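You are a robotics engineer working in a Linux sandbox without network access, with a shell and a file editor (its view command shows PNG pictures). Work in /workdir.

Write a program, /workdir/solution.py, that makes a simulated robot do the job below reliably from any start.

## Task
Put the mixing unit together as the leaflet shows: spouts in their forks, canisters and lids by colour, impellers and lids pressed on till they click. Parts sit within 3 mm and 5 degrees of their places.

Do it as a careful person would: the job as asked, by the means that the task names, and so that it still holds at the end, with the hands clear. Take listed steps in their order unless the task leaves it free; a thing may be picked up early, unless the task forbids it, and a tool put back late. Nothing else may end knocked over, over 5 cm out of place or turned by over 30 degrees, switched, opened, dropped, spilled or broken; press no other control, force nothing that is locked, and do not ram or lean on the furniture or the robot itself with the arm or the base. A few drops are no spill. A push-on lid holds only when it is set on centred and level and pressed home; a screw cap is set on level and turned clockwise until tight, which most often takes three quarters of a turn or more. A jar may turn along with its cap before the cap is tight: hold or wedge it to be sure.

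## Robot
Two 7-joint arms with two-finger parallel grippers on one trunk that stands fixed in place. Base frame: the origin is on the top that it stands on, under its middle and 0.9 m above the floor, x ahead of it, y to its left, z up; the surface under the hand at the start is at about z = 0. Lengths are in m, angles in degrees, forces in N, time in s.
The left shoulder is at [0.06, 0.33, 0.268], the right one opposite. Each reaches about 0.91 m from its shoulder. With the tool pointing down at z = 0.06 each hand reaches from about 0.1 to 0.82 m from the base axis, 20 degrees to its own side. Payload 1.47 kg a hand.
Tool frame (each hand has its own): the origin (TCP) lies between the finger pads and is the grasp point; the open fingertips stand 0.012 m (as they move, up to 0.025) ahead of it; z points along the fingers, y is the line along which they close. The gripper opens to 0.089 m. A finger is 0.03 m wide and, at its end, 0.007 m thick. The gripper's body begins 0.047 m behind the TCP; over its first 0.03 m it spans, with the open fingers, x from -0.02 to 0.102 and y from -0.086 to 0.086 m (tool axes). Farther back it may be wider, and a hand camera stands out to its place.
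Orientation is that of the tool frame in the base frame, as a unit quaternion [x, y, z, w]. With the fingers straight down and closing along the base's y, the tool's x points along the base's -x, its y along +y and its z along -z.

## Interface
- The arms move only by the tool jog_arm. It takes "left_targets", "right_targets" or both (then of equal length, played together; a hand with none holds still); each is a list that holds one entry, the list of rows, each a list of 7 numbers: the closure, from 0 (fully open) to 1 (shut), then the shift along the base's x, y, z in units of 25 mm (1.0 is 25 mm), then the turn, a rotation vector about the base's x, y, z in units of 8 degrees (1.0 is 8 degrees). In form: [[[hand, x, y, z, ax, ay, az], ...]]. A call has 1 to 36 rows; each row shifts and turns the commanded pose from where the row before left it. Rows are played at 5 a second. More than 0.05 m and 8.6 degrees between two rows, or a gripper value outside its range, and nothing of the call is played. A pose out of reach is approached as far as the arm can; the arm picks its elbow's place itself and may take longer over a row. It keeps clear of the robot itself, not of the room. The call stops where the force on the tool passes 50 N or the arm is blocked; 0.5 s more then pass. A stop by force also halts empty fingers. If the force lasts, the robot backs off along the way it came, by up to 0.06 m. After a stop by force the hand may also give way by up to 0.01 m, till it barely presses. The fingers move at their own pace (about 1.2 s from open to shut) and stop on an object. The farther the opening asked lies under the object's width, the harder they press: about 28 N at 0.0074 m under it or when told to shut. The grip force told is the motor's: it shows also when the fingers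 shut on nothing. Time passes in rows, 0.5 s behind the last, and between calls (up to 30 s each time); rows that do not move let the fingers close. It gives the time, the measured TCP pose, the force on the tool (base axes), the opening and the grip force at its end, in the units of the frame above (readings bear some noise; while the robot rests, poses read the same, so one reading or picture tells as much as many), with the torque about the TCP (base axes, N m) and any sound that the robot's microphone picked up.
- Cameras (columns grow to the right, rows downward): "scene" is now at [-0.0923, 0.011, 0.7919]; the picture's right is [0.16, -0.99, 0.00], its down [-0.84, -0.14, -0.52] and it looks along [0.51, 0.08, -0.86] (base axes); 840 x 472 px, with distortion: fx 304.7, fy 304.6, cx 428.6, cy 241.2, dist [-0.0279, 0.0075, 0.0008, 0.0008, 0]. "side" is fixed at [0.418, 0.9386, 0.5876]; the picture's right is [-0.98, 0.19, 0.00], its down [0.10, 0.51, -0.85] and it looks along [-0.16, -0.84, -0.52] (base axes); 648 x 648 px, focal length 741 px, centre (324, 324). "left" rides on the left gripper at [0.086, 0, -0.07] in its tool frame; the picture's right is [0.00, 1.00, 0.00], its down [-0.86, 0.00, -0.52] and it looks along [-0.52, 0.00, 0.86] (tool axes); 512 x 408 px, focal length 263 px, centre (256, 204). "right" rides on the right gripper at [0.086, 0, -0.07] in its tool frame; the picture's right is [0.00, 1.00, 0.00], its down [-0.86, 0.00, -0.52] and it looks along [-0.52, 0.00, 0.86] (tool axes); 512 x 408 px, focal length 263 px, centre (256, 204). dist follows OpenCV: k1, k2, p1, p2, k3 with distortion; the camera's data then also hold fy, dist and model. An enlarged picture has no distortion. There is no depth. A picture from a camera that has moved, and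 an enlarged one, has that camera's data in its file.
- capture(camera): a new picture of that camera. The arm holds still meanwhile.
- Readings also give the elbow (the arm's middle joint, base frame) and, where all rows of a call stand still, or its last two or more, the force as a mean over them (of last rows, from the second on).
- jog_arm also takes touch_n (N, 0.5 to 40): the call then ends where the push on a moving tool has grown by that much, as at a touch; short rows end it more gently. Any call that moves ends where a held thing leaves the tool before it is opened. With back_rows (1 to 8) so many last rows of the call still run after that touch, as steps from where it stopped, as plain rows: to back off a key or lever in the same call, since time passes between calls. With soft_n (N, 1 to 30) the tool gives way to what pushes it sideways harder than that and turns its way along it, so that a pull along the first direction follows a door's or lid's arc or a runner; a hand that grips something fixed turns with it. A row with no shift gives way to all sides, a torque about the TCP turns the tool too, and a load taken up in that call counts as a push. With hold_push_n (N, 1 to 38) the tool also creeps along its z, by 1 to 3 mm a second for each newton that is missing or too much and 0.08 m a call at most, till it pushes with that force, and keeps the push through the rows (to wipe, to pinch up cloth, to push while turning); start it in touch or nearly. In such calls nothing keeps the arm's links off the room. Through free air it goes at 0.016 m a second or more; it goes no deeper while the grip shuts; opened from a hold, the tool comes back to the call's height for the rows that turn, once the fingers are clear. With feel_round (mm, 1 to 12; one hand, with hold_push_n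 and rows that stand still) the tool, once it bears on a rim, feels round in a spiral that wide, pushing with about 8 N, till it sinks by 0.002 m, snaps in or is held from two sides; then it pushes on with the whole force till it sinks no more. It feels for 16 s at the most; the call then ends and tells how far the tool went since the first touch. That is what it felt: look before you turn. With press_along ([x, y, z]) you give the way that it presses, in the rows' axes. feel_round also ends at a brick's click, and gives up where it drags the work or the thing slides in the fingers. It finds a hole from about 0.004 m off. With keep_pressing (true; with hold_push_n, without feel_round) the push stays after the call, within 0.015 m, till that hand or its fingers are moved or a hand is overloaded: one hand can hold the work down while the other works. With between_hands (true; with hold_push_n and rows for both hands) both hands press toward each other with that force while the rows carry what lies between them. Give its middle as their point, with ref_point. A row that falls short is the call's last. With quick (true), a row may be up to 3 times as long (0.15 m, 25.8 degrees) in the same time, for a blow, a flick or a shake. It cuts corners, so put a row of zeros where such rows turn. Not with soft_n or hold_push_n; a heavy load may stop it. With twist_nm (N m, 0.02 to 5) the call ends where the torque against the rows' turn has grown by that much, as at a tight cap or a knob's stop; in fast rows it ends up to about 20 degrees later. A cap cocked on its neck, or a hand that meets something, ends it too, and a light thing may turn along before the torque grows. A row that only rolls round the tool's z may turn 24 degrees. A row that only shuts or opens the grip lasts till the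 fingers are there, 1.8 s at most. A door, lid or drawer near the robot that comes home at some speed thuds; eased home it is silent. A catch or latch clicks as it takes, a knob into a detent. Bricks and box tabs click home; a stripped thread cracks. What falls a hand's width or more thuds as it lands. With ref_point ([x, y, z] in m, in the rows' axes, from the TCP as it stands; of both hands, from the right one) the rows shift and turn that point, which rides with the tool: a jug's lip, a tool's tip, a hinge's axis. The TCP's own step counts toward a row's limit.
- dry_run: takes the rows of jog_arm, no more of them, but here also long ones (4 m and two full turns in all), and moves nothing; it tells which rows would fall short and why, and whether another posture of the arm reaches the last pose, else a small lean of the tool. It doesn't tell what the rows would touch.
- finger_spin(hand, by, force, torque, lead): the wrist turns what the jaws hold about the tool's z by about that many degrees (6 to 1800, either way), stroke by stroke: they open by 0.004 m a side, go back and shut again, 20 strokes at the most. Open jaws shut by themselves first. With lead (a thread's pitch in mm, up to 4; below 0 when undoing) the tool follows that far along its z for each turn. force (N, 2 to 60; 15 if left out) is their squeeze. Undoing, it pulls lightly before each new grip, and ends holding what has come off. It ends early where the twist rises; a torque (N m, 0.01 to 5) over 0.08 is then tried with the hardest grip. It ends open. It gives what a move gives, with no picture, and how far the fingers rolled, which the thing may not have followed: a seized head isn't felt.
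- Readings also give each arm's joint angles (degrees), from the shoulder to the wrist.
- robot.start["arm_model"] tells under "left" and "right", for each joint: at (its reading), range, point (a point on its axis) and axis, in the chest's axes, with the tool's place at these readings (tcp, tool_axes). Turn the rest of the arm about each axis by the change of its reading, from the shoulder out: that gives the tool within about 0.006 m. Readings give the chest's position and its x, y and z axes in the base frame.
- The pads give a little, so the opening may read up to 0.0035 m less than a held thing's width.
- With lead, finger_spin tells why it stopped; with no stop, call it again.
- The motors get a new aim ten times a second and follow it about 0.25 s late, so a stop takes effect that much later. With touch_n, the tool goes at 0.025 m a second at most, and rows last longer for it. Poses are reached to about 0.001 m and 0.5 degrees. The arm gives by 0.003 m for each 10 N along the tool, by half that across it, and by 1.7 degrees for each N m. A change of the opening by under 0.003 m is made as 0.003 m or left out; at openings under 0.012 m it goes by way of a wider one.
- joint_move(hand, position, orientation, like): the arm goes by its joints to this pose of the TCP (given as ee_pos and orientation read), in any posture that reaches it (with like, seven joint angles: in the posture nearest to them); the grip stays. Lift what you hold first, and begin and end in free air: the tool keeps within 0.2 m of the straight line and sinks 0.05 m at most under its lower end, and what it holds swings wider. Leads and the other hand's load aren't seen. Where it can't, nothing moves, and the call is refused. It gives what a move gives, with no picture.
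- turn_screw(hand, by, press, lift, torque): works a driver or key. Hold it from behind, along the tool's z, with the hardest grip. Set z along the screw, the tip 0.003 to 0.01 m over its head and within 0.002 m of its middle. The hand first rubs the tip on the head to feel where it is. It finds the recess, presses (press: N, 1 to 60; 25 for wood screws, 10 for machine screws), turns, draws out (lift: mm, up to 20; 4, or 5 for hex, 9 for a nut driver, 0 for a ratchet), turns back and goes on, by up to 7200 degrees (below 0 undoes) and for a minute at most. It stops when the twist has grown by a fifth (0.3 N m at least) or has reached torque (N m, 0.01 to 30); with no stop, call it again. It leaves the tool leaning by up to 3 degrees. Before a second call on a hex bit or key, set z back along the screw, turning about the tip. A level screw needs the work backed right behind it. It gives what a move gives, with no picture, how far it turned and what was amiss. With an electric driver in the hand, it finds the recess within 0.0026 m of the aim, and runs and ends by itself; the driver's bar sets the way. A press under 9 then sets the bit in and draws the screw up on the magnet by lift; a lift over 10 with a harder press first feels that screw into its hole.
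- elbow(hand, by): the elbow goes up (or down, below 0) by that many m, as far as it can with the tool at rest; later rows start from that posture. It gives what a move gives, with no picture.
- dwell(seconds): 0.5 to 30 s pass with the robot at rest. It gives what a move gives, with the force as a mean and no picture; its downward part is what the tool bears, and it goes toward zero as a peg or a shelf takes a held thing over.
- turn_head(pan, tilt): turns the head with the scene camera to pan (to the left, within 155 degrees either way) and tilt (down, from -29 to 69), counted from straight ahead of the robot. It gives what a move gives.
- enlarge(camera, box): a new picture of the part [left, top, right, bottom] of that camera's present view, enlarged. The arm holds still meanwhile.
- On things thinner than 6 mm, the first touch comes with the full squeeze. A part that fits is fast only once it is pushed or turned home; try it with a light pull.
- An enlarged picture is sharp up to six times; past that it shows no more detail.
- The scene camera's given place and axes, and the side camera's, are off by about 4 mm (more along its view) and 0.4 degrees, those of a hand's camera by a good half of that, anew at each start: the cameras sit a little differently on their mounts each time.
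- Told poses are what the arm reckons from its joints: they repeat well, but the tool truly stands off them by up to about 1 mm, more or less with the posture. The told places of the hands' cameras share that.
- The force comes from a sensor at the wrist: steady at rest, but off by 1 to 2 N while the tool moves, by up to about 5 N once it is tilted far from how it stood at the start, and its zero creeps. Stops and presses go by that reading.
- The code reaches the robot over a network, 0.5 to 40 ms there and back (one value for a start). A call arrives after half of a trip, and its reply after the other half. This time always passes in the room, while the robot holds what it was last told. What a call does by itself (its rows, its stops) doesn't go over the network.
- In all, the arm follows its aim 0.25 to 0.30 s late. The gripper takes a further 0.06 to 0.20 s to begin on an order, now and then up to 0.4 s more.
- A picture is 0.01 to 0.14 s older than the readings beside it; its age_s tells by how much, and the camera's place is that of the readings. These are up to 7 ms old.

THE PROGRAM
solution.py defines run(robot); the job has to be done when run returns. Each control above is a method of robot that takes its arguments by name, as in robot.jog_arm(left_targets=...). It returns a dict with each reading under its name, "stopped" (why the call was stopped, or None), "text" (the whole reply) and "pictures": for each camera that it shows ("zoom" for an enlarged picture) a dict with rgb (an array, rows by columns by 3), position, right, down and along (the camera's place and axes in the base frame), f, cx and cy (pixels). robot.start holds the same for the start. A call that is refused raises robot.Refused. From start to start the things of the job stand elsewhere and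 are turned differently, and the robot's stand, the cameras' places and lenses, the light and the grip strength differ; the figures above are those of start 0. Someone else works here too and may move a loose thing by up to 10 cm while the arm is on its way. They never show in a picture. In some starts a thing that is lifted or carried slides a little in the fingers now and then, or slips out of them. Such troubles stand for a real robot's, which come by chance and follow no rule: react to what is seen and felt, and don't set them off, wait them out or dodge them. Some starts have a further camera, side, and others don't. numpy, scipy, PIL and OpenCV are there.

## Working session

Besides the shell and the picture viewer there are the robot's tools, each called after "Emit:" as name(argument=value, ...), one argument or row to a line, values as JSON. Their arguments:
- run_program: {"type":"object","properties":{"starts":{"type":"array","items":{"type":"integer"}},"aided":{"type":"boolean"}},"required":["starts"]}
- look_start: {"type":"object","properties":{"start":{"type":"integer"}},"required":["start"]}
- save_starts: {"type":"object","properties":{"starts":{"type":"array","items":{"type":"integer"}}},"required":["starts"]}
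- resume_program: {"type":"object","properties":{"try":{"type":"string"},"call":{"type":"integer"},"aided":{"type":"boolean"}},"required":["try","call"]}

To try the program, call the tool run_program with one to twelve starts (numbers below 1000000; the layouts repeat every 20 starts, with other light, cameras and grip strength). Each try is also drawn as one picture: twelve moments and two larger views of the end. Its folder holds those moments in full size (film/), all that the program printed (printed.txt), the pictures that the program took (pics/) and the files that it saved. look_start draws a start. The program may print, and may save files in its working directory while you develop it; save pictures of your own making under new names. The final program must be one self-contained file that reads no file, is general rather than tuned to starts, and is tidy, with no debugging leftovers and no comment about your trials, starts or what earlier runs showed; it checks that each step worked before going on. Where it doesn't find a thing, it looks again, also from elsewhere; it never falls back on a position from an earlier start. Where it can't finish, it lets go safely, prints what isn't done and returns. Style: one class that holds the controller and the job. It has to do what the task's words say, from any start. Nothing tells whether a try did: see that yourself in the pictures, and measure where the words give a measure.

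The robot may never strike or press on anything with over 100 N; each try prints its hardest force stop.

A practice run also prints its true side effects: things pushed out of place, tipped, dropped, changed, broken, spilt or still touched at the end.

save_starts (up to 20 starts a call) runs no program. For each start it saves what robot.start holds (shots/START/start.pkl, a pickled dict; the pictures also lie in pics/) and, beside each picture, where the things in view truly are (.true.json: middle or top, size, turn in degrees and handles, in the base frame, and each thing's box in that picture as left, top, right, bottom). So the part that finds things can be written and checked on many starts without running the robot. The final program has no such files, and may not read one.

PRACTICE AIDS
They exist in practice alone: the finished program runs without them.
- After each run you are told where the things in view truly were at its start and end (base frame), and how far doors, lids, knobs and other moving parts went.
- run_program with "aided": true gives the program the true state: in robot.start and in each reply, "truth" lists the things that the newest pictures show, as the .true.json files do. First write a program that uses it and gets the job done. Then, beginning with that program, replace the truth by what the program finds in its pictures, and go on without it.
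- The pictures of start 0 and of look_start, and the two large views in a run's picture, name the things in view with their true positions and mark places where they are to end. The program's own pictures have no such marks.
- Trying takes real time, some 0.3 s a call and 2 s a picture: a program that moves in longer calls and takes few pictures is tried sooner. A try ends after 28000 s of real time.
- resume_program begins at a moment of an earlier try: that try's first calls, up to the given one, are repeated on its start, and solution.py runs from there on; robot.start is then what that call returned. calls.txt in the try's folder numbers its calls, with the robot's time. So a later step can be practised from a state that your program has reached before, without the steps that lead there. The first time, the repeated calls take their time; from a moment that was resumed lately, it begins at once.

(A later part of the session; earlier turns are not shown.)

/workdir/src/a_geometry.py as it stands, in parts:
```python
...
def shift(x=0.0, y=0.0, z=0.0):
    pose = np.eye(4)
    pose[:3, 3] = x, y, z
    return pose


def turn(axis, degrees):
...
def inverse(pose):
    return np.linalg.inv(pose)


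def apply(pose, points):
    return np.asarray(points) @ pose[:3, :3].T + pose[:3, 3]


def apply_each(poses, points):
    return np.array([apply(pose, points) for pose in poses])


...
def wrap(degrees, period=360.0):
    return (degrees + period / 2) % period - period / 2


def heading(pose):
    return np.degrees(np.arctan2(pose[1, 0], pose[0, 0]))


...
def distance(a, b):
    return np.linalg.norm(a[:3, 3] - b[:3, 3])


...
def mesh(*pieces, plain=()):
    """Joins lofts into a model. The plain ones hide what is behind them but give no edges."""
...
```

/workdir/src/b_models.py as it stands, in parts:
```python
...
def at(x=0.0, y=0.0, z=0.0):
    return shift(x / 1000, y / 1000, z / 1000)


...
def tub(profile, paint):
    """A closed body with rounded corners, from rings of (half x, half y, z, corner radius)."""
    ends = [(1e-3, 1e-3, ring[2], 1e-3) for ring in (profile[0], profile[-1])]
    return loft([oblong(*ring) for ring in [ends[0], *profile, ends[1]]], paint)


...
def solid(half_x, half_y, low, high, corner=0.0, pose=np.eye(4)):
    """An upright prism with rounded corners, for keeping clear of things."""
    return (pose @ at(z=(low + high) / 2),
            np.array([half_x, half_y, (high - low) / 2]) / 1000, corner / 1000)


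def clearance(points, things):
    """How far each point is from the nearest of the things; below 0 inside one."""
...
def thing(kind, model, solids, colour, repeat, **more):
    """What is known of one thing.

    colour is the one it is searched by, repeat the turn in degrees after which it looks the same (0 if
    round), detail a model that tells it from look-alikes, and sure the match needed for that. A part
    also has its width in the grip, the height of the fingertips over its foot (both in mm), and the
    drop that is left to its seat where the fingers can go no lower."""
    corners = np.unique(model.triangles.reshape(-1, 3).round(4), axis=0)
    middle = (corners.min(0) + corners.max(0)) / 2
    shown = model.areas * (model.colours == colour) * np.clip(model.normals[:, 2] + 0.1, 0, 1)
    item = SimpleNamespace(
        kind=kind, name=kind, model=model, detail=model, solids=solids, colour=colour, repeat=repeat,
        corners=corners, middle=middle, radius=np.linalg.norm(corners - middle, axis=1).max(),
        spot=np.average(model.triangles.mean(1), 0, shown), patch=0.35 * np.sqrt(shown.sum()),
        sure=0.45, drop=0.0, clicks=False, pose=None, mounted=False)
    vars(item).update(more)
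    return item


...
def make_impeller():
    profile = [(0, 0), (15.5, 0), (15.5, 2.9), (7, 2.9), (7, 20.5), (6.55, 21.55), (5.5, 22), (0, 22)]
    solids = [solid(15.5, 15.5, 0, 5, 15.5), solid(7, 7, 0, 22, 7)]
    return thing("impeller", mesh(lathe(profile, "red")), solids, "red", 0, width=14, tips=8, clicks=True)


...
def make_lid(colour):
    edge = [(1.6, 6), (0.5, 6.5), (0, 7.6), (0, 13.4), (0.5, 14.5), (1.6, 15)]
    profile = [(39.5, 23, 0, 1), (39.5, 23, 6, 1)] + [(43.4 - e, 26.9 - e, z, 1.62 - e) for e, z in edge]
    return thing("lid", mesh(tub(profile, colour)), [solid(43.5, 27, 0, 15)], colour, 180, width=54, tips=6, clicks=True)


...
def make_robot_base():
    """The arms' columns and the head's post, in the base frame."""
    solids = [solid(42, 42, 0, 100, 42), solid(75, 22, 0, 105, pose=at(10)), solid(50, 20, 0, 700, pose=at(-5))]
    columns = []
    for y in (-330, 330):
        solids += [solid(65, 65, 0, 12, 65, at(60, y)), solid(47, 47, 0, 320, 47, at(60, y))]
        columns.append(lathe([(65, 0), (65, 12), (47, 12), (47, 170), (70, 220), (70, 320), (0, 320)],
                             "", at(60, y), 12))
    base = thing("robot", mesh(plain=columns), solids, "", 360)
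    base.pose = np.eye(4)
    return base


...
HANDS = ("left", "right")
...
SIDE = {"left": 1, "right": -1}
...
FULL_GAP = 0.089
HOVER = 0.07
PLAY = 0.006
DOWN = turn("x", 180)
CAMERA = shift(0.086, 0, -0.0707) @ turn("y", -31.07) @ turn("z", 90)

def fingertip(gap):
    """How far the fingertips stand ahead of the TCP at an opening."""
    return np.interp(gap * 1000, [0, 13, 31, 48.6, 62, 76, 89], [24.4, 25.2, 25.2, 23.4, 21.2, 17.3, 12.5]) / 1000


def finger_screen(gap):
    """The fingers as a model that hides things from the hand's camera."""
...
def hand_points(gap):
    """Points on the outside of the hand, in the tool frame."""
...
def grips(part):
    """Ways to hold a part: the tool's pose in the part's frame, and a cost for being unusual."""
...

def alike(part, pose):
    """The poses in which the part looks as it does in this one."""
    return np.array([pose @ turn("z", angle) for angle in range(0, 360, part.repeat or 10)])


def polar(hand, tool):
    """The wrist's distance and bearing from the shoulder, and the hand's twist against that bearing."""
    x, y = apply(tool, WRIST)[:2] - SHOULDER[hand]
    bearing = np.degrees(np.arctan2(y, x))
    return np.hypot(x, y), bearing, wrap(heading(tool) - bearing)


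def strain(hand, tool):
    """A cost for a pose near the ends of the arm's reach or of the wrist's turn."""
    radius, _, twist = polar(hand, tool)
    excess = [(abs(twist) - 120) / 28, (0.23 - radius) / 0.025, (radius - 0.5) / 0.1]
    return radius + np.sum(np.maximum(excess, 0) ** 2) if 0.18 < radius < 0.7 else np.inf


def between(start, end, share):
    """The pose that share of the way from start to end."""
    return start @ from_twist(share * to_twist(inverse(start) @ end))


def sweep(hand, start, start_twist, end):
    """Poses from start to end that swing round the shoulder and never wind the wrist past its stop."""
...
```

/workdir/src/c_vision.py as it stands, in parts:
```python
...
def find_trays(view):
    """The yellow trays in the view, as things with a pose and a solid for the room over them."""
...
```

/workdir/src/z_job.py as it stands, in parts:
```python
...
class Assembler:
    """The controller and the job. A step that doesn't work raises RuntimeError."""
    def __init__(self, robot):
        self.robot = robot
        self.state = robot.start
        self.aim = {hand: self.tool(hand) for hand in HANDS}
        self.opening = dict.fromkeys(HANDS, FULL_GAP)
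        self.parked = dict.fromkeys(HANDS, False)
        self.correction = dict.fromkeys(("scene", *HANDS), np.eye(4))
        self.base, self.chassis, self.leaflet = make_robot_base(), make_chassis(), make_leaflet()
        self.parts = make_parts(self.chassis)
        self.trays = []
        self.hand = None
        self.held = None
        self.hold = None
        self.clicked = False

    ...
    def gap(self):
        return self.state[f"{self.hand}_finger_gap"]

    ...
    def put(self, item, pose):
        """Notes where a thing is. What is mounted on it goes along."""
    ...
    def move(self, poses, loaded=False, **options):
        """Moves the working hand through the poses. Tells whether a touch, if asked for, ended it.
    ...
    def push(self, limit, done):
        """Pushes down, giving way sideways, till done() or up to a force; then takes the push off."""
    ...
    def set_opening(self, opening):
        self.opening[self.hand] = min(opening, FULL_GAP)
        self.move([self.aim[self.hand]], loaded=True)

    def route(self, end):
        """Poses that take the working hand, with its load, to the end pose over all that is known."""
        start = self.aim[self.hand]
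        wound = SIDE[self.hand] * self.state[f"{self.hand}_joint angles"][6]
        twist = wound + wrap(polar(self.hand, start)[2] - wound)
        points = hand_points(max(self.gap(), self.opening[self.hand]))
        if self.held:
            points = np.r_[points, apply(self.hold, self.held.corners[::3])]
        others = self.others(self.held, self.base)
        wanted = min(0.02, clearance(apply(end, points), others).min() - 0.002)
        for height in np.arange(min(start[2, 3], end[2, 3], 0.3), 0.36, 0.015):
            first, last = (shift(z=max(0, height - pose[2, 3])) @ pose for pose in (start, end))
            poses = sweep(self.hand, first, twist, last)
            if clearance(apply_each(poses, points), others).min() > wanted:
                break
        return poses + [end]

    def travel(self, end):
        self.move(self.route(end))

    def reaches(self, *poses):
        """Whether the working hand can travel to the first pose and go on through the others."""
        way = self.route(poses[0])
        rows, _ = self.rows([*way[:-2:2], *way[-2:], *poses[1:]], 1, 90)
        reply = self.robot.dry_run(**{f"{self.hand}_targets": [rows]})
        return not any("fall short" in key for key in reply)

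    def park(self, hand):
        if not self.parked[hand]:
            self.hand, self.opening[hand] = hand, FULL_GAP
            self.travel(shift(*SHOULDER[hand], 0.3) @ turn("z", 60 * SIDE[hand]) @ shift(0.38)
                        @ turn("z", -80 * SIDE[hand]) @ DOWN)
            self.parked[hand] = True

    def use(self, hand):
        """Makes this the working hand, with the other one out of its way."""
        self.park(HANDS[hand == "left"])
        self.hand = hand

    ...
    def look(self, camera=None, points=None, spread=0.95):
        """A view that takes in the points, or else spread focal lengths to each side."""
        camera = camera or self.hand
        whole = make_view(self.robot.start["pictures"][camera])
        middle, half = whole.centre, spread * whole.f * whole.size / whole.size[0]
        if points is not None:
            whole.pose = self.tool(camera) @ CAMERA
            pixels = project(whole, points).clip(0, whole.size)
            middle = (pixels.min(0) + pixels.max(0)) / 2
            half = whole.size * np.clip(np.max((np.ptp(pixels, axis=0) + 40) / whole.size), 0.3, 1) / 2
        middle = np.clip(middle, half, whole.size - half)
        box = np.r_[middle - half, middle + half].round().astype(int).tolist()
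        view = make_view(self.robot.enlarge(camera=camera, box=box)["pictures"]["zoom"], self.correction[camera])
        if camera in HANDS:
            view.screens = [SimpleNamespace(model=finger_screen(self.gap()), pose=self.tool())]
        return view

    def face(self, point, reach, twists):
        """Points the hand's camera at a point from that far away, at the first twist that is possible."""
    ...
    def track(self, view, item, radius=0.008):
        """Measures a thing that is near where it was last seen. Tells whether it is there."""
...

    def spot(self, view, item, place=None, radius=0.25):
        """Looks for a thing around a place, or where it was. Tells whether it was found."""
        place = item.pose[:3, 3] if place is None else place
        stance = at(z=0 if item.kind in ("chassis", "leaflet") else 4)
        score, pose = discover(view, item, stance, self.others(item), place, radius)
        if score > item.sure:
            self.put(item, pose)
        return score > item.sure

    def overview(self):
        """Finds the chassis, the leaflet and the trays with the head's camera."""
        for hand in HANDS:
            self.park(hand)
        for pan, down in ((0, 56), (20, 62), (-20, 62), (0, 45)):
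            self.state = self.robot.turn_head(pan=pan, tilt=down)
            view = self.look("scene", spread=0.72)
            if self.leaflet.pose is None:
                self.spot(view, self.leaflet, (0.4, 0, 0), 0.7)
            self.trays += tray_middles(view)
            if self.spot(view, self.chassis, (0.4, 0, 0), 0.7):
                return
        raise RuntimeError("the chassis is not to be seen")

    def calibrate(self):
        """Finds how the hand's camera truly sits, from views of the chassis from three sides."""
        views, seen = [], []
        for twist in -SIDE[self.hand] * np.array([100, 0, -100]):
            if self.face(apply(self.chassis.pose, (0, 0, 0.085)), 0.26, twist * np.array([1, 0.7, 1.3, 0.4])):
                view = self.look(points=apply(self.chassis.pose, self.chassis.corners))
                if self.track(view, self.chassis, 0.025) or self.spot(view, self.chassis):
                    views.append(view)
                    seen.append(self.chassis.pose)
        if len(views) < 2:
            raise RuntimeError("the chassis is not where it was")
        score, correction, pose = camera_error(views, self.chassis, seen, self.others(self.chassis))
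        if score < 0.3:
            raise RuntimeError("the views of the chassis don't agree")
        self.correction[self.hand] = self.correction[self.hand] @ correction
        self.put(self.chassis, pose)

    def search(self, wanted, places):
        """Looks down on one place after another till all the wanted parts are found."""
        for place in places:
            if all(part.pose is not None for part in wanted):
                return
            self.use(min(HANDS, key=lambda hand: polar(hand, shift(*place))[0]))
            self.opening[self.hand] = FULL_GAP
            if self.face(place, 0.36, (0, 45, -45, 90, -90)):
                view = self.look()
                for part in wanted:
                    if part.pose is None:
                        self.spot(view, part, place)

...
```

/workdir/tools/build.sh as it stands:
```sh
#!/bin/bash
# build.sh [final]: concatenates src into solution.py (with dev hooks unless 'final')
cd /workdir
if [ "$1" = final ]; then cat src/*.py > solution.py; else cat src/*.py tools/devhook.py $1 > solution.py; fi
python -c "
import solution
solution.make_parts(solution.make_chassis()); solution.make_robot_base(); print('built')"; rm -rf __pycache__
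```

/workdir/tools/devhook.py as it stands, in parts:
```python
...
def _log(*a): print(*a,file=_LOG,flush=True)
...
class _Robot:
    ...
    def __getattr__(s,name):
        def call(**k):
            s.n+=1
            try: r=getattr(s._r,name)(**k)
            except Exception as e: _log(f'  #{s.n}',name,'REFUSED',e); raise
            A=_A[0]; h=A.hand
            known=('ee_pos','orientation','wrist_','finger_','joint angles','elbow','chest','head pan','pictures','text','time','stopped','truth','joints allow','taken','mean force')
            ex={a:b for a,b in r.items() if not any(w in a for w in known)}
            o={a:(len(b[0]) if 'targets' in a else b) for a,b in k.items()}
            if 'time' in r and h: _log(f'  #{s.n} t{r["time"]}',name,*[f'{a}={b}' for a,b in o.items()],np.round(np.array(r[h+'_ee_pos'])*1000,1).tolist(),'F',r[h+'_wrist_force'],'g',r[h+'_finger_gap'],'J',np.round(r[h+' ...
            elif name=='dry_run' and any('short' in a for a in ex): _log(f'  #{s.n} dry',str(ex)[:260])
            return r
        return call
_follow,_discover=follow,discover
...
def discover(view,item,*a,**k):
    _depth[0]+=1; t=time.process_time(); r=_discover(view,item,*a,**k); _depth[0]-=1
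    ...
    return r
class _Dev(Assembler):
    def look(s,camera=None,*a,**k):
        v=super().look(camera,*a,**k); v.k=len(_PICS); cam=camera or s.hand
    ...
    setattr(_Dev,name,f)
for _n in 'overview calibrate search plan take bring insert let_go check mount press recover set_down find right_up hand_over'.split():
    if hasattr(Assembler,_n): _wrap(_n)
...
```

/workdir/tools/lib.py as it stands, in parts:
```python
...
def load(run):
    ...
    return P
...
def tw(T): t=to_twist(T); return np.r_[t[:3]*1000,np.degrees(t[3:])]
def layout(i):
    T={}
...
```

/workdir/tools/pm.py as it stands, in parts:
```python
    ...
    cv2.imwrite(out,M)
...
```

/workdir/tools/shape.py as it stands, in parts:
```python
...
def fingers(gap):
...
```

```bash
cd /workdir && python - <<'EOF'
p='src/b_models.py'; s=open(p).read()
s=s.replace('''        corners=corners, middle=middle,''','''        bulk=np.array([*itertools.product(*map(np.linspace, corners.min(0), corners.max(0), (5, 7, 2)))]),
        corners=corners, middle=middle,''')
s=s.replace('''def alike(part, pose):''','''def alike(part, pose, step=10):''').replace("part.repeat or 10)","part.repeat or step)")
s=s.replace('''    return thing("lid", mesh(tub(profile, colour)), [solid(43.5, 27, 0, 15)], colour, 180, width=54, tips=6, clicks=True)''','''    return thing("lid", mesh(tub(profile, colour)), [solid(43.5, 27, 0, 15)], colour, 180,
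                 sure=0.5, width=54, tips=6, click=0.002)''')
s=s.replace("clicks=True","click=0.0015").replace("clicks=False","click=0.0")
s=s.replace("PLAY = 0.006\n","PLAY = 0.006\nTRAY_FLOOR = 0.004\n")
open(p,'w').write(s)

p='src/z_job.py'; s=open(p).read()
s=s.replace('''        self.trays = []
''','''        self.trays = []
        self.shunned = []
''',1)
a=s.index('    def route(self'); b=s.index('    def travel(self')
s=s[:a]+'''    def route(self, end):
        """Poses that take the working hand, with its load, to the end pose over all that is known."""
        start = self.aim[self.hand]
        wound = SIDE[self.hand] * self.state[f"{self.hand}_joint angles"][6]
        twist = wound + wrap(polar(self.hand, start)[2] - wound)
        points = hand_points(max(self.gap(), self.opening[self.hand]))
        if self.held:
            points = np.r_[points, apply(self.hold, self.held.bulk)]
        others = self.others(self.held, self.base)
        wanted = min(0.02, clearance(apply(end, points), others).min() - 0.002)
        for height in np.arange(min(start[2, 3], end[2, 3], 0.3), 0.36, 0.015):
            first, last = (shift(z=max(0, height - pose[2, 3])) @ pose for pose in (start, end))
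            poses = sweep(self.hand, first, twist, last)
            swept = apply_each(poses, points)
            if swept[..., 2].min() > 0.08 and clearance(swept, others).min() > wanted:
                break
        return poses + [end]

'''+s[b:]
s=s.replace('''            view.screens = [SimpleNamespace(model=finger_screen(self.gap()), pose=self.tool())]
''','''            view.screens = [SimpleNamespace(model=finger_screen(self.gap()), pose=self.tool())]
''')
a=s.index('    def spot(self'); b=s.index('    def calibrate(self')
s=s[:a]+'''    def spot(self, view, item, place=None, radius=0.25):
        """Looks for a thing around a place, or where it was. Tells whether it was found."""
        place = item.pose[:3, 3] if place is None else place
        score, pose = discover(view, item, np.eye(4), self.others(item), place, radius)
        if score < item.sure:
            return False
        sight = view.pose[:3, 3] - apply(pose, item.spot)
        floor = TRAY_FLOOR * (clearance(pose[:3, 3], self.trays) < 0)
        self.put(item, shift(*sight * floor / sight[2]) @ pose)
        return True

    def overview(self):
        """Finds the chassis, the leaflet and the trays with the head's camera."""
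        for hand in HANDS:
            self.park(hand)
        self.trays, seen = [], False
        for pan, down in ((0, 56), (20, 62), (-20, 62), (0, 45)):
            self.state = self.robot.turn_head(pan=pan, tilt=down)
            view = self.look("scene", spread=0.72)
            self.trays += [tray for tray in find_trays(view) if clearance(tray.pose[:3, 3], self.trays) > 0]
            if self.leaflet.pose is None:
                self.spot(view, self.leaflet, (0.4, 0, 0), 0.7)
            seen = seen or self.spot(view, self.chassis, (0.4, 0, 0), 0.7)
            if seen and len(self.trays) > 1:
                break
        if not (seen and self.trays):
            raise RuntimeError("the chassis and the trays are not to be seen")

'''+s[b:]
s=s.replace('''    def calibrate(self):
        """Finds how the hand's camera truly sits, from views of the chassis from three sides."""
''','''    def calibrate(self, hand):
        """Finds how a hand's camera truly sits, from views of the chassis from three sides."""
        self.use(hand)
''').replace("if score < 0.3:\n            raise RuntimeError(\"the views","if score < 0.27:\n            raise RuntimeError(\"the views")
a=s.index('    def search(self'); 
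s=s[:a]+'''    def search(self, places):
        """Looks down on the places, from one side after another, till all loose parts are found."""
        for (reach, twist), place in itertools.product(((0.36, 0), (0.3, -80), (0.3, 80)), places):
            missing = [part for part in self.parts if part.pose is None]
            if not missing:
                return
            self.use(min(HANDS, key=lambda hand: polar(hand, shift(*place))[0]))
            self.opening[self.hand] = FULL_GAP
            if self.face(place, reach, SIDE[self.hand] * (twist + np.array([0, 40, -40, 80, -80]))):
                view = self.look()
                for part in sorted(missing, key=lambda part: -part.middle[2]):
                    if part.below.pose is not None:
                        self.spot(view, part, place)

    def stocktake(self, *places):
        """Finds all loose parts anew: at the given places, else on the trays."""
        for part in self.parts:
            if not part.mounted:
                part.pose = None
        trays = sorted(self.trays, key=lambda tray: -SIDE[self.hand] * tray.pose[1, 3])
        self.search([*places, *(tray.pose[:3, 3] for tray in trays)])

    # ---------------------------------------------------------------------------------- planning

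    def room(self, part, tools, opening):
        """For each tool pose, how far the hand is from touching anything but the part."""
        points = apply_each(tools, hand_points(opening))
        return np.min([clearance(points, self.others(part, self.base)), points[..., 2] + 0.002,
                       clearance(points, [self.base]) - 0.025], axis=(0, 2))

    def shuns(self, hand, tool):
        """Whether a tool pose is much like one that has already failed."""
        return any(hand == other and distance(bad, tool) < 0.012 and np.abs(bad - tool).max() < 0.19
                   for other, bad in self.shunned)

    def costs(self, hand, part, tools, play):
        """How awkward each tool pose is with that much play beside the part; infinite if impossible."""
        room = self.room(part, tools, part.width / 1000 + 2 * play)
        cramp = np.where(room < play / 3 - 0.001, np.inf, (np.clip(0.012 - room, 0, 1) / 0.006) ** 2)
        return cramp + [strain(hand, tool) + 40 * self.shuns(hand, tool) for tool in tools]

    def seatings(self, hand, part, grip):
        """The ways to seat a part with this grip, as (cost, hand, tool pose)."""
        tools = shift(z=part.drop) @ alike(part, part.below.pose @ part.seat) @ grip
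        blind = [abs(wrap(heading(tool) - heading(self.chassis.pose))) / 80 for tool in tools]
        return [(cost, hand, tool) for cost, tool in zip(self.costs(hand, part, tools, 0.0015) + blind, tools)]

    def takings(self, part, poses):
        """The ways to take the part at each pose. A grip that can't seat it as well costs extra."""
        options = []
        for hand, (grip, cost) in itertools.product(HANDS, grips(part)):
            cost += min(30, *(option[0] for option in self.seatings(hand, part, grip))) + 0.5 * (hand != self.hand)
            options.append([(cost + more, hand, tool)
                            for more, tool in zip(self.costs(hand, part, poses @ grip, PLAY), poses @ grip)])
        return list(zip(*options))

    def choose(self, options):
        """The tool pose of the cheapest option that its hand reaches, or None. That hand then works."""
        earlier, self.shunned = self.shunned, []
        for cost, hand, tool in sorted(options, key=lambda option: option[0]):
            if cost < np.inf and len(self.shunned) < 25 and not self.shuns(hand, tool):
                self.use(hand)
                if self.reaches(tool @ shift(z=-HOVER), tool):
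                    break
                self.shunned.append((hand, tool))
        else:
            tool = None
        self.shunned += earlier
        return tool

    # ------------------------------------------------------------------------------------ taking

    def plan(self, part):
        self.opening = dict.fromkeys(HANDS, part.width / 1000 + 2 * PLAY)
        pick = self.choose(itertools.chain(*self.takings(part, alike(part, part.pose))))
        if pick is None:
            raise RuntimeError("no hand can take it where it lies")
        return pick

    def take(self, part):
        pick = self.plan(part)
        grip = inverse(part.pose) @ pick
        self.travel(pick @ shift(z=-HOVER))
        if not self.track(self.look(spread=0.6), part):
            raise RuntimeError("it is not where it was")
        planned, pick = part.pose, part.pose @ grip
        self.move([pick @ shift(z=0.02 - HOVER), pick], touch_n=5)
        if distance(self.tool(), pick) > 0.005:
            self.shunned.append((self.hand, pick))
            raise RuntimeError("something is in the fingers' way")
        view = self.look(points=apply(part.pose, part.corners))
        if not self.track(view, part) or distance(planned, part.pose) > 0.003:
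            raise RuntimeError("it is not between the fingers")
        self.set_opening(0)
        if abs(self.gap() - part.width / 1000) > 0.004:
            self.set_opening(max(self.gap(), part.width / 1000) + PLAY)
            raise RuntimeError("the fingers did not close on it")
        self.held, self.hold = part, inverse(self.tool()) @ part.pose
        self.hold[1, 3] = 0
        lifted = shift(z=0.012) @ self.aim[self.hand]
        self.move([lifted, lifted @ shift(z=-0.04)])

    def let_go(self, play):
        self.held = None
        self.set_opening(self.gap() + 2 * play)
        self.move([self.aim[self.hand] @ shift(z=-0.045)])

    def set_down(self, part):
        """Stands the held part in a free place on a tray, where it can be taken with a better grip."""
        steps = range(-120, 121, 20)
        places = np.array([shift(z=TRAY_FLOOR) @ tray.pose @ at(x, y) @ turn("z", angle) for tray, x, y, angle
                           in itertools.product(self.trays, steps, steps, range(0, 360, 30))])
        places = places[clearance(apply_each(places, part.bulk), self.trays).max(1) < -0.015]
        places = places[clearance(apply_each(places, part.bulk), self.others(part)).min(1) > 0.012]
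        places = places[::len(places) // 200 + 1]
        tools = places @ inverse(self.hold)
        costs = self.costs(self.hand, part, tools, 0.004)
        costs += [min(option[0] for option in options) for options in self.takings(part, places)]
        tool = self.choose((cost, self.hand, tool) for cost, tool in zip(costs, tools))
        if tool is None:
            raise RuntimeError("there is no place to set it down")
        self.travel(shift(z=0.03) @ tool @ shift(z=-0.05))
        self.move([shift(z=0.02) @ tool, shift(z=-0.008) @ tool], touch_n=3)
        self.let_go(0.004)

    # ---------------------------------------------------------------------------------- mounting

    def over(self, seat, height):
        """The tool's pose that holds the part that high above its seat."""
        return shift(z=height) @ self.held.below.pose @ seat @ inverse(self.hold)

    def height_over(self, seat):
        return (self.tool() - self.over(seat, 0))[2, 3]

    def close_up(self, part):
        """A view of the part and its seat, which lies in the shade of the hand."""
        around = apply(part.below.pose @ part.seat, 0.05 * np.r_[np.eye(3), -np.eye(3)])
        view = self.look(points=np.r_[apply(part.pose, part.corners), around])
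        view.dim = 0.7
        return view

    def bring(self, part, seat):
        """Carries the part to just above its seat, seen to be in line with it."""
        top = max(apply(item.pose, item.corners)[:, 2].max() for item in self.others(part, self.base, self.leaflet))
        self.travel(self.over(seat, max(top + 0.015 - (part.below.pose @ seat)[2, 3], 0.05)))
        view = self.look()
        if not self.track(view, part):
            raise RuntimeError("it has turned in the fingers")
        if not self.track(view, part.below):
            self.spot(view, self.chassis)
            raise RuntimeError("its seat is not where it was")
        for _ in range(4):
            goal = self.over(seat, 0.02)
            self.move([between(self.aim[self.hand], goal, 0.5), goal])
            view = self.close_up(part)
            if not (self.track(view, part, 0.004) and self.track(view, part.below, 0.004)):
                raise RuntimeError("it can't be seen over its seat")
            if distance(self.over(seat, 0.02), goal) < 0.003:
                return
        raise RuntimeError("it keeps shifting in the fingers")

    def insert(self, part, seat):
        """Lowers the part onto its seat by touch."""
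        way = np.array([self.over(seat, height) for height in np.arange(0.016, -0.0041, -0.0005)])
        free = np.flatnonzero(self.room(part, way, self.gap()) > 0.0004)
        self.clicked = False
        self.move([way[0], way[free.max(initial=0)]], touch_n=4)
        rest = part.drop + part.click
        self.push(10, lambda: self.height_over(seat) < rest + 0.0015)
        if self.height_over(seat) > rest + 0.0028:
            raise RuntimeError("it does not go onto its seat")

    def press(self, part):
        """Presses the part home with the tips of the shut fingers."""
        top = apply(part.pose, (0, 0, 2 * part.middle[2] + fingertip(0)))
        tool = shift(*top) @ turn("z", heading(self.tool())) @ DOWN
        self.set_opening(0)
        self.move([shift(z=0.012) @ tool])
        self.move([shift(z=-0.004) @ tool], touch_n=3)
        self.push(41 if part.click else 8, lambda: self.clicked)
        proud = (self.tool() - tool + part.pose - part.below.pose @ part.seat)[2, 3]
        self.move([shift(z=0.04) @ tool])
        self.proud = proud
        if not (self.clicked if part.click else abs(proud) < 0.002):
            raise RuntimeError("it does not go home")

    def check(self, part):
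        """Looks whether the part sits on its seat."""
        seat = part.pose = part.below.pose @ part.seat
        if not self.track(self.look(spread=0.6), part, 0.004) or distance(part.pose, seat) > part.click + 0.003:
            raise RuntimeError("it is not on its seat")

    def mount(self, part):
        for _ in range(4):
            if part.pose is None:
                raise RuntimeError("it is not to be seen")
            if not self.held:
                self.take(part)
            tool = self.choose(self.seatings(self.hand, part, inverse(self.hold)))
            if tool is not None:
                break
            self.set_down(part)
        else:
            raise RuntimeError("no grip serves to seat it")
        seat = inverse(part.below.pose) @ shift(z=-part.drop) @ tool @ self.hold
        self.bring(part, seat)
        self.insert(part, seat)
        self.let_go(0.0016 if part.drop else 0.004)
        self.check(part)
        if part.drop or part.click and not self.clicked:
            self.press(part)
        part.mounted, part.pose = True, part.below.pose @ part.seat
        self.shunned = []

    # ------------------------------------------------------------------------------ the whole job

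    def recover(self, part=None):
        """Lifts the hand clear and, unless it still holds the part, finds out where things are now."""
        self.move([shift(z=np.clip(0.3 - self.tool()[2, 3], 0, 0.06)) @ self.aim[self.hand]], loaded=True)
        if part is None:
            self.overview()
        elif not self.held:
            self.stocktake(*[] if part.pose is None else [part.pose[:3, 3] * (1, 1, 0)])

    def persist(self, step, part=None, attempts=4):
        """Does a step, starting it afresh after each setback."""
        for attempt in range(attempts):
            try:
                if attempt:
                    self.recover(part)
                return step()
            except (RuntimeError, self.robot.Refused) as setback:
                print(f"{part.name if part else 'survey'}: {setback}")
        raise RuntimeError("too many setbacks")

    def run(self):
        try:
            self.persist(self.overview)
            for hand in HANDS:
                self.persist(lambda: self.calibrate(hand))
            self.persist(self.stocktake)
            for part in self.parts:
                self.persist(lambda: self.mount(part), part)
        except RuntimeError:
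            print("Not mounted:", ", ".join(part.name for part in self.parts if not part.mounted))
        if self.held:
            self.set_down(self.held)
        self.park(self.hand)


def run(robot):
    Assembler(robot).run()
'''
open(p,'w').write(s)
p='tools/devhook.py'; s=open(p).read()
s=s.replace("        return r\n    setattr","        if name=='press': _log('    proud',round(getattr(s,'proud',0)*1000,2))\n        return r\n    setattr").replace("'overview calibrate","'stocktake overview calibrate")
open(p,'w').write(s)
EOF
tools/build.sh; cat > tools/t6.py <<'EOF'
# offline: plan costs for all layouts from truth, relay places
from lib import *
exec(open('/workdir/src/z_job.py').read())
NAME={'pan':'mixer drip pan','impeller':'red impeller','chamber':'blue whipper chamber','funnel':'white mixer funnel','cover':'black steam cover','tea canister':'green tea canister','coffee canister':'brown coffee canister','tea lid':'green canister lid','coffee lid':'brown canister lid'}
def setup(i):
    st=pickle.load(open(f'/workdir/shots/{i}/start.pkl','rb')); A=Assembler(SimpleNamespace(start=st)); L=layout(i); A.hand='left'
    A.chassis.pose=[t for t in L if t.kind=='chassis'][0].pose
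    for p in A.parts:
        c=[t for t in L if t.name==NAME.get(p.name,NAME.get(p.kind))]
        if c: p.pose=c[0].pose; L=[t for t in L if t is not c[0]]
    cov=max((p.pose[:3,3] for p in A.parts if p.kind=='funnel'),key=lambda x:x[1]); dx=round((cov[0]-0.293)/0.05)*0.05; dy=round((cov[1]+0.075)/0.05)*0.05
    A.trays=[SimpleNamespace(pose=shift(0.28+dx,y+dy),solids=[solid(150,135,-500,500)]) for y in (-0.16,0.38)]
    A.leaflet.pose=shift(0.555+dx,-0.18+dy)@turn('z',180)
    return A
class Stop(Exception): pass
if __name__=='__main__':
  for i in map(int,sys.argv[1:]):
    A=setup(i); out=[]
    for p in A.parts:
        if p.pose is not None:
            t=time.time(); c,h,tool=min(itertools.chain(*A.takings(p,alike(p,p.pose))),key=lambda o:o[0]); out.append(f'{c:.0f}{h[0]}'); A.hand=h
            if c>30:
                A.held=p; A.hold=inverse(tool)@p.pose
                def ch(o):
                    c,h,tl=min(o,key=lambda x:x[0]); out.append(f'[relay {c:.1f} {tw(p.pose)[[0,1,5]].round()}->{tw(tl@A.hold)[[0,1,5]].round()} {time.time()-t:.1f}s]'); raise Stop
                A.choose=ch
                try: A.set_down(p)
                except Stop: pass
                A.held=None
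        p.pose=p.below.pose@p.seat; p.mounted=True
    print(i,*out,flush=True)
EOF
cd tools; export OMP_NUM_THREADS=1; (python t6.py 0 1 2 3 4 5 6 7 8 9 > ../tmp/a.txt 2>&1 &  python t6.py 10 11 12 13 14 15 16 17 18 19 > ../tmp/b.txt 2>&1; wait); cat ../tmp/a.txt ../tmp/b.txt
```

```text
built
0 41l [relay 12.7 [ 195.  360. -180.]->[180. 420. 180.] 0.9s] 3l 3r 1r 1r 1r 1r 4r 4r 1l 4l 4r 5l
1 10l 5l 2r 1r 2l 1l 1r 4r 4r 3l 3l 4r 4l
Traceback (most recent call last):
  File "/workdir/tools/t6.py", line 27, in <module>
    try: A.set_down(p)
         ~~~~~~~~~~^^^
  File "<string>", line 351, in set_down
  File "<string>", line 272, in costs
  File "<string>", line 262, in room
  File "/workdir/src/b_models.py", line 43, in clearance
    x, y, z = np.moveaxis(np.abs(apply(inverse(item.pose @ frame), points)) - half, -1, 0)
                                 ~~~~~^^^^^^^^^^^^^^^^^^^^^^^^^^^^^^^^^^^^
  File "/workdir/src/a_geometry.py", line 51, in apply
    return np.asarray(points) @ pose[:3, :3].T + pose[:3, 3]
           ~~~~~~~~~~~~~~~~~~~^~~~~~~~~~~~~~~~
ValueError: matmul: Input operand 1 has a mismatch in its core dimension 0, with gufunc signature (n?,k),(k,m?)->(n?,m?) (size 3 is different from 0)
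10 11l 3l 2r 4l 1l 1l 1l 4l 4l 3l 3l 5r 4l
11 10l 4r 2r 1r 2r 1r 1r 4r 4r 3l 3l 4r 4l
12 13l 4l 2r 1r 1r 1r 1r 4r 4r 3l 3l 4r 4l
13 41r [relay 11.1 [166. 308.  -3.]->[200. 290.   0.] 0.8s] infl [relay 2.2 [ 152. -297. -151.]->[360. 390.  90.] 1.1s] 4r 1r 2l 1l 1r 4r 4r 3l 3l 4r 4l
14 10l 4r 2r 1r 4r 1r 1r 4r 4r 3l 10l 4r 4l
15 10l 4r 2r 1r 2r 1r 1r 4r 4r 3l 1l 4r 4l
16 11l 3l 2r 2r 1r 1r 1r 4r 4r 3l 3l 5r 4l
17 10l 4l 2r 2r 1r 1r 1r 4r 4r 3l 3l 5r 4l
18 13l 3l 4r 1r 1r 1r 1r 4r 4r 3l 1l 4r 4l
19 14l infl [relay 3.1 [ 150. -273.   46.]->[ 240. -150.   30.] 1.2s] 4r 2l 2l 1l 1r 4r 4r 3l 3l 4r 4l
```

```bash
cd /workdir && python - <<'EOF'
p='src/a_geometry.py'; s=open(p).read()
s=s.replace("    return np.array([apply(pose, points) for pose in poses])","    poses = np.reshape(poses, (-1, 4, 4))\n    return points @ poses[:, :3, :3].transpose(0, 2, 1) + poses[:, None, :3, 3]")
open(p,'w').write(s)
EOF
cat > tools/t7.py <<'EOF'
from t6 import *
for i in (13,19,7):
    A=setup(i); p=min(A.parts[1:3],key=lambda p:p.pose[0,3]); print(i,tw(p.pose)[:2],[ (q.kind,tw(q.pose)[:2].round().tolist()) for q in A.parts if q.pose is not None and 0<distance(q.pose,p.pose)<0.12])
    for h in HANDS:
      for (g,c),lean in zip(grips(p),(0,-12,12,-24,24,-36,36)):
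        T=alike(p,p.pose)@g; pts=apply_each(T,hand_points(0.026))
        r=np.array([polar(h,t)[0] for t in T]); b=clearance(pts,[A.base]).min(1); o=clearance(pts,A.others(p,A.base)).min(1)
        m=np.min([r-0.18,0.7-r,b-0.026,o-0.001],0); k=m.argmax()
        print('  ',h,lean,'r',r[k].round(3),'base',b[k].round(3),'oth',o[k].round(3),'tw',round(polar(h,T[k])[2]),'seat',round(min(x[0] for x in A.seatings(h,p,g)),1))
A=setup(2); print([(p.name,None if p.pose is None else tw(p.pose)[[0,1,5]].round().tolist()) for p in A.parts])
EOF
cd tools; python t7.py
```

```text
13 [ 152. -297.] [('impeller', [240.0, -292.0]), ('chamber', [224.0, -215.0])]
   left 0 r 0.634 base 0.002 oth 0.045 tw -119 seat 1.6
   left -12 r 0.591 base 0.006 oth 0.049 tw -32 seat 3.5
   left 12 r 0.626 base 0.013 oth 0.042 tw 96 seat 1.4
   left -24 r 0.7 base 0.011 oth 0.041 tw -136 seat 3.9
   left 24 r 0.623 base 0.015 oth 0.022 tw 92 seat 1.7
   left -36 r 0.509 base 0.014 oth 0.029 tw -38 seat 3.6
   left 36 r 0.624 base 0.021 oth 0.009 tw 87 seat 1.4
   right 0 r 0.098 base -0.042 oth 0.05 tw -171 seat 1.7
   right -12 r 0.143 base -0.011 oth 0.042 tw 160 seat 3.7
   right 12 r 0.147 base 0.013 oth 0.042 tw 0 seat 1.6
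   right -24 r 0.177 base 0.011 oth 0.041 tw 155 seat 4.2
   right 24 r 0.196 base 0.015 oth 0.022 tw 0 seat 1.9
   right -36 r 0.225 base 0.014 oth 0.029 tw -161 seat 3.7
   right 36 r 0.247 base 0.021 oth 0.009 tw 0 seat 1.5
19 [ 150. -273.] [('impeller', [232.0, -306.0]), ('chamber', [224.0, -215.0])]
   left 0 r 0.61 base 0.01 oth 0.039 tw 158 seat 1.6
   left -12 r 0.63 base 0.013 oth 0.028 tw -117 seat 3.5
   left 12 r 0.588 base 0.02 oth 0.031 tw 113 seat 1.4
   left -24 r 0.668 base 0.017 oth 0.026 tw -130 seat 3.9
   left 24 r 0.571 base 0.019 oth 0.014 tw 109 seat 1.7
   left -36 r 0.461 base 0.021 oth 0.02 tw -3 seat 3.6
   left 36 r 0.557 base 0.026 oth 0.002 tw 104 seat 1.4
   right 0 r 0.107 base 0.008 oth 0.027 tw -46 seat 1.7
   right -12 r 0.15 base -0.002 oth 0.04 tw -157 seat 3.7
   right 12 r 0.156 base 0.02 oth 0.031 tw 2 seat 1.6
   right -24 r 0.18 base 0.017 oth 0.026 tw 151 seat 4.2
   right 24 r 0.205 base 0.019 oth 0.014 tw 2 seat 1.9
   right -36 r 0.215 base 0.021 oth 0.025 tw 153 seat 3.7
   right 36 r 0.255 base 0.026 oth 0.002 tw 2 seat 1.5
7 [ 151. -254.] [('impeller', [265.0, -247.0]), ('chamber', [224.0, -165.0])]
   left 0 r 0.591 base 0.02 oth 0.052 tw -104 seat 1.9
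   left -12 r 0.543 base 0.023 oth 0.054 tw -15 seat 3.5
   left 12 r 0.571 base 0.031 oth 0.036 tw 112 seat 1.5
   left -24 r 0.493 base 0.025 oth 0.04 tw -5 seat 5.5
   left 24 r 0.555 base 0.029 oth 0.012 tw 107 seat 3.5
   left -36 r 0.443 base 0.031 oth 0.028 tw 8 seat 4.0
   left 36 r 0.568 base 0.032 oth 0.011 tw 92 seat 2.2
   right 0 r 0.119 base 0.015 oth 0.051 tw -55 seat 1.8
   right -12 r 0.162 base 0.007 oth 0.061 tw -155 seat 3.7
   right 12 r 0.168 base 0.031 oth 0.036 tw -3 seat 1.7
   right -24 r 0.192 base 0.025 oth 0.04 tw -150 seat 4.2
   right 24 r 0.216 base 0.029 oth 0.012 tw -3 seat 2.0
   right -36 r 0.226 base 0.031 oth 0.028 tw -152 seat 3.7
   right 36 r 0.265 base 0.032 oth 0.011 tw -7 seat 1.6
[('pan', [260.0, 402.0, 90.0]), ('tea impeller', [261.0, -309.0, 44.0]), ('coffee impeller', [331.0, -282.0, -116.0]), ('tea chamber', [274.0, -130.0, -180.0]), ('coffee chamber', [231.0, -208.0, 176.0]), ('tea funnel', [343.0, -125.0, -180.0]), ('coffee funnel', [343.0, -212.0, -180.0]), ('tea cover', [430.0, -125.0, -180.0]), ('coffee cover', [443.0, -216.0, 57.0]), ('tea canister', [288.0, 330.0, -2.0]), ('coffee canister', [406.0, 243.0, -180.0]), ('tea lid', [410.0, -300.0, -180.0]), ('coffee lid', [405.0, 417.0, -180.0])]
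```

```bash
cd /workdir && python - <<'EOF'
p='src/b_models.py'; s=open(p).read()
s=s.replace("        solids += [solid(65, 65, 0, 12, 65, at(60, y)), solid(47, 47, 0, 320, 47, at(60, y))]","        solids.append(solid(47, 47, 0, 320, 47, at(60, y)))")
open(p,'w').write(s)
p='src/z_job.py'; s=open(p).read()
a=s.index('    def set_down(self'); b=s.index('    # ---------------------------------------------------------------------------------- mounting')
s=s[:a]+'''    def free_places(self, part):
        """Where the part can stand for a while: on a tray or, for the long pan, across an empty bay."""
        if part.kind == "pan":
            return np.array([self.chassis.pose @ at(-64, y, 125.2) @ turn("z", angle)
                             for y in (-50, 50) for angle in (-90, 90)])
        steps = range(-120, 121, 20)
        places = np.array([shift(z=TRAY_FLOOR) @ tray.pose @ at(x, y) @ turn("z", angle) for tray, x, y, angle
                           in itertools.product(self.trays, steps, steps, range(0, 360, 30))])
        places = places[clearance(apply_each(places, part.bulk), self.trays).max(1) < -0.018]
        places = places[clearance(apply_each(places, part.bulk), self.others(part)).min(1) > 0.012]
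        return places[::len(places) // 200 + 1]

    def set_down(self, part):
        """Stands the held part where it can be taken with a better grip."""
        places = self.free_places(part)
        tools = places @ inverse(self.hold)
        costs = self.costs(self.hand, part, tools, 0.004)
        costs += [min(option[0] for option in options) for options in self.takings(part, places)]
        tool = self.choose((cost, self.hand, tool) for cost, tool in zip(costs, tools))
        if tool is None:
            raise RuntimeError("there is no place to set it down")
        place = tool @ self.hold
        self.travel(shift(z=0.03) @ tool @ shift(z=-0.04))
        view = self.look()
        self.track(view, part)
        if part.kind == "pan":
            self.confirm(view, self.chassis)
        tool = place @ inverse(self.hold)
        self.move([shift(z=0.02) @ tool, shift(z=-0.008) @ tool], touch_n=3)
        self.let_go(0.004)

'''+s[b:]
s=s.replace('''        if not self.track(view, part.below):
            self.spot(view, self.chassis)
            raise RuntimeError("its seat is not where it was")
''','''        self.confirm(view, part.below)
''')
s=s.replace('''    def overview(self):''','''    def confirm(self, view, item):
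        """Makes sure of the chassis or of a part that is mounted on it."""
        if not self.track(view, item):
            self.spot(view, self.chassis)
            raise RuntimeError("the chassis is not where it was")

    def overview(self):''')
open(p,'w').write(s)
EOF
tools/build.sh; cd tools; python t6.py 0 2 13 19
```

```text
built
0 41l [relay 9.5 [ 195.  360. -180.]->[150. 150. -79.] 0.5s] 3l 3r 1r 1r 1r 1r 4r 4r 1l 4l 4r 5l
2 40l [relay 8.8 [260. 402.  90.]->[334. -13.  89.] 0.5s] 4r 2r 3r 2r 1r 1r 4r 4r 2l 3l 4r 4l
13 40r [relay 8.7 [166. 308.  -3.]->[334.  10. -90.] 0.5s] 9r 3r 1r 2l 1l 1r 4r 4r 3l 3l 4r 4l
19 13l 6l 4r 2l 2l 1l 1r 4r 4r 3l 3l 4r 4l
```

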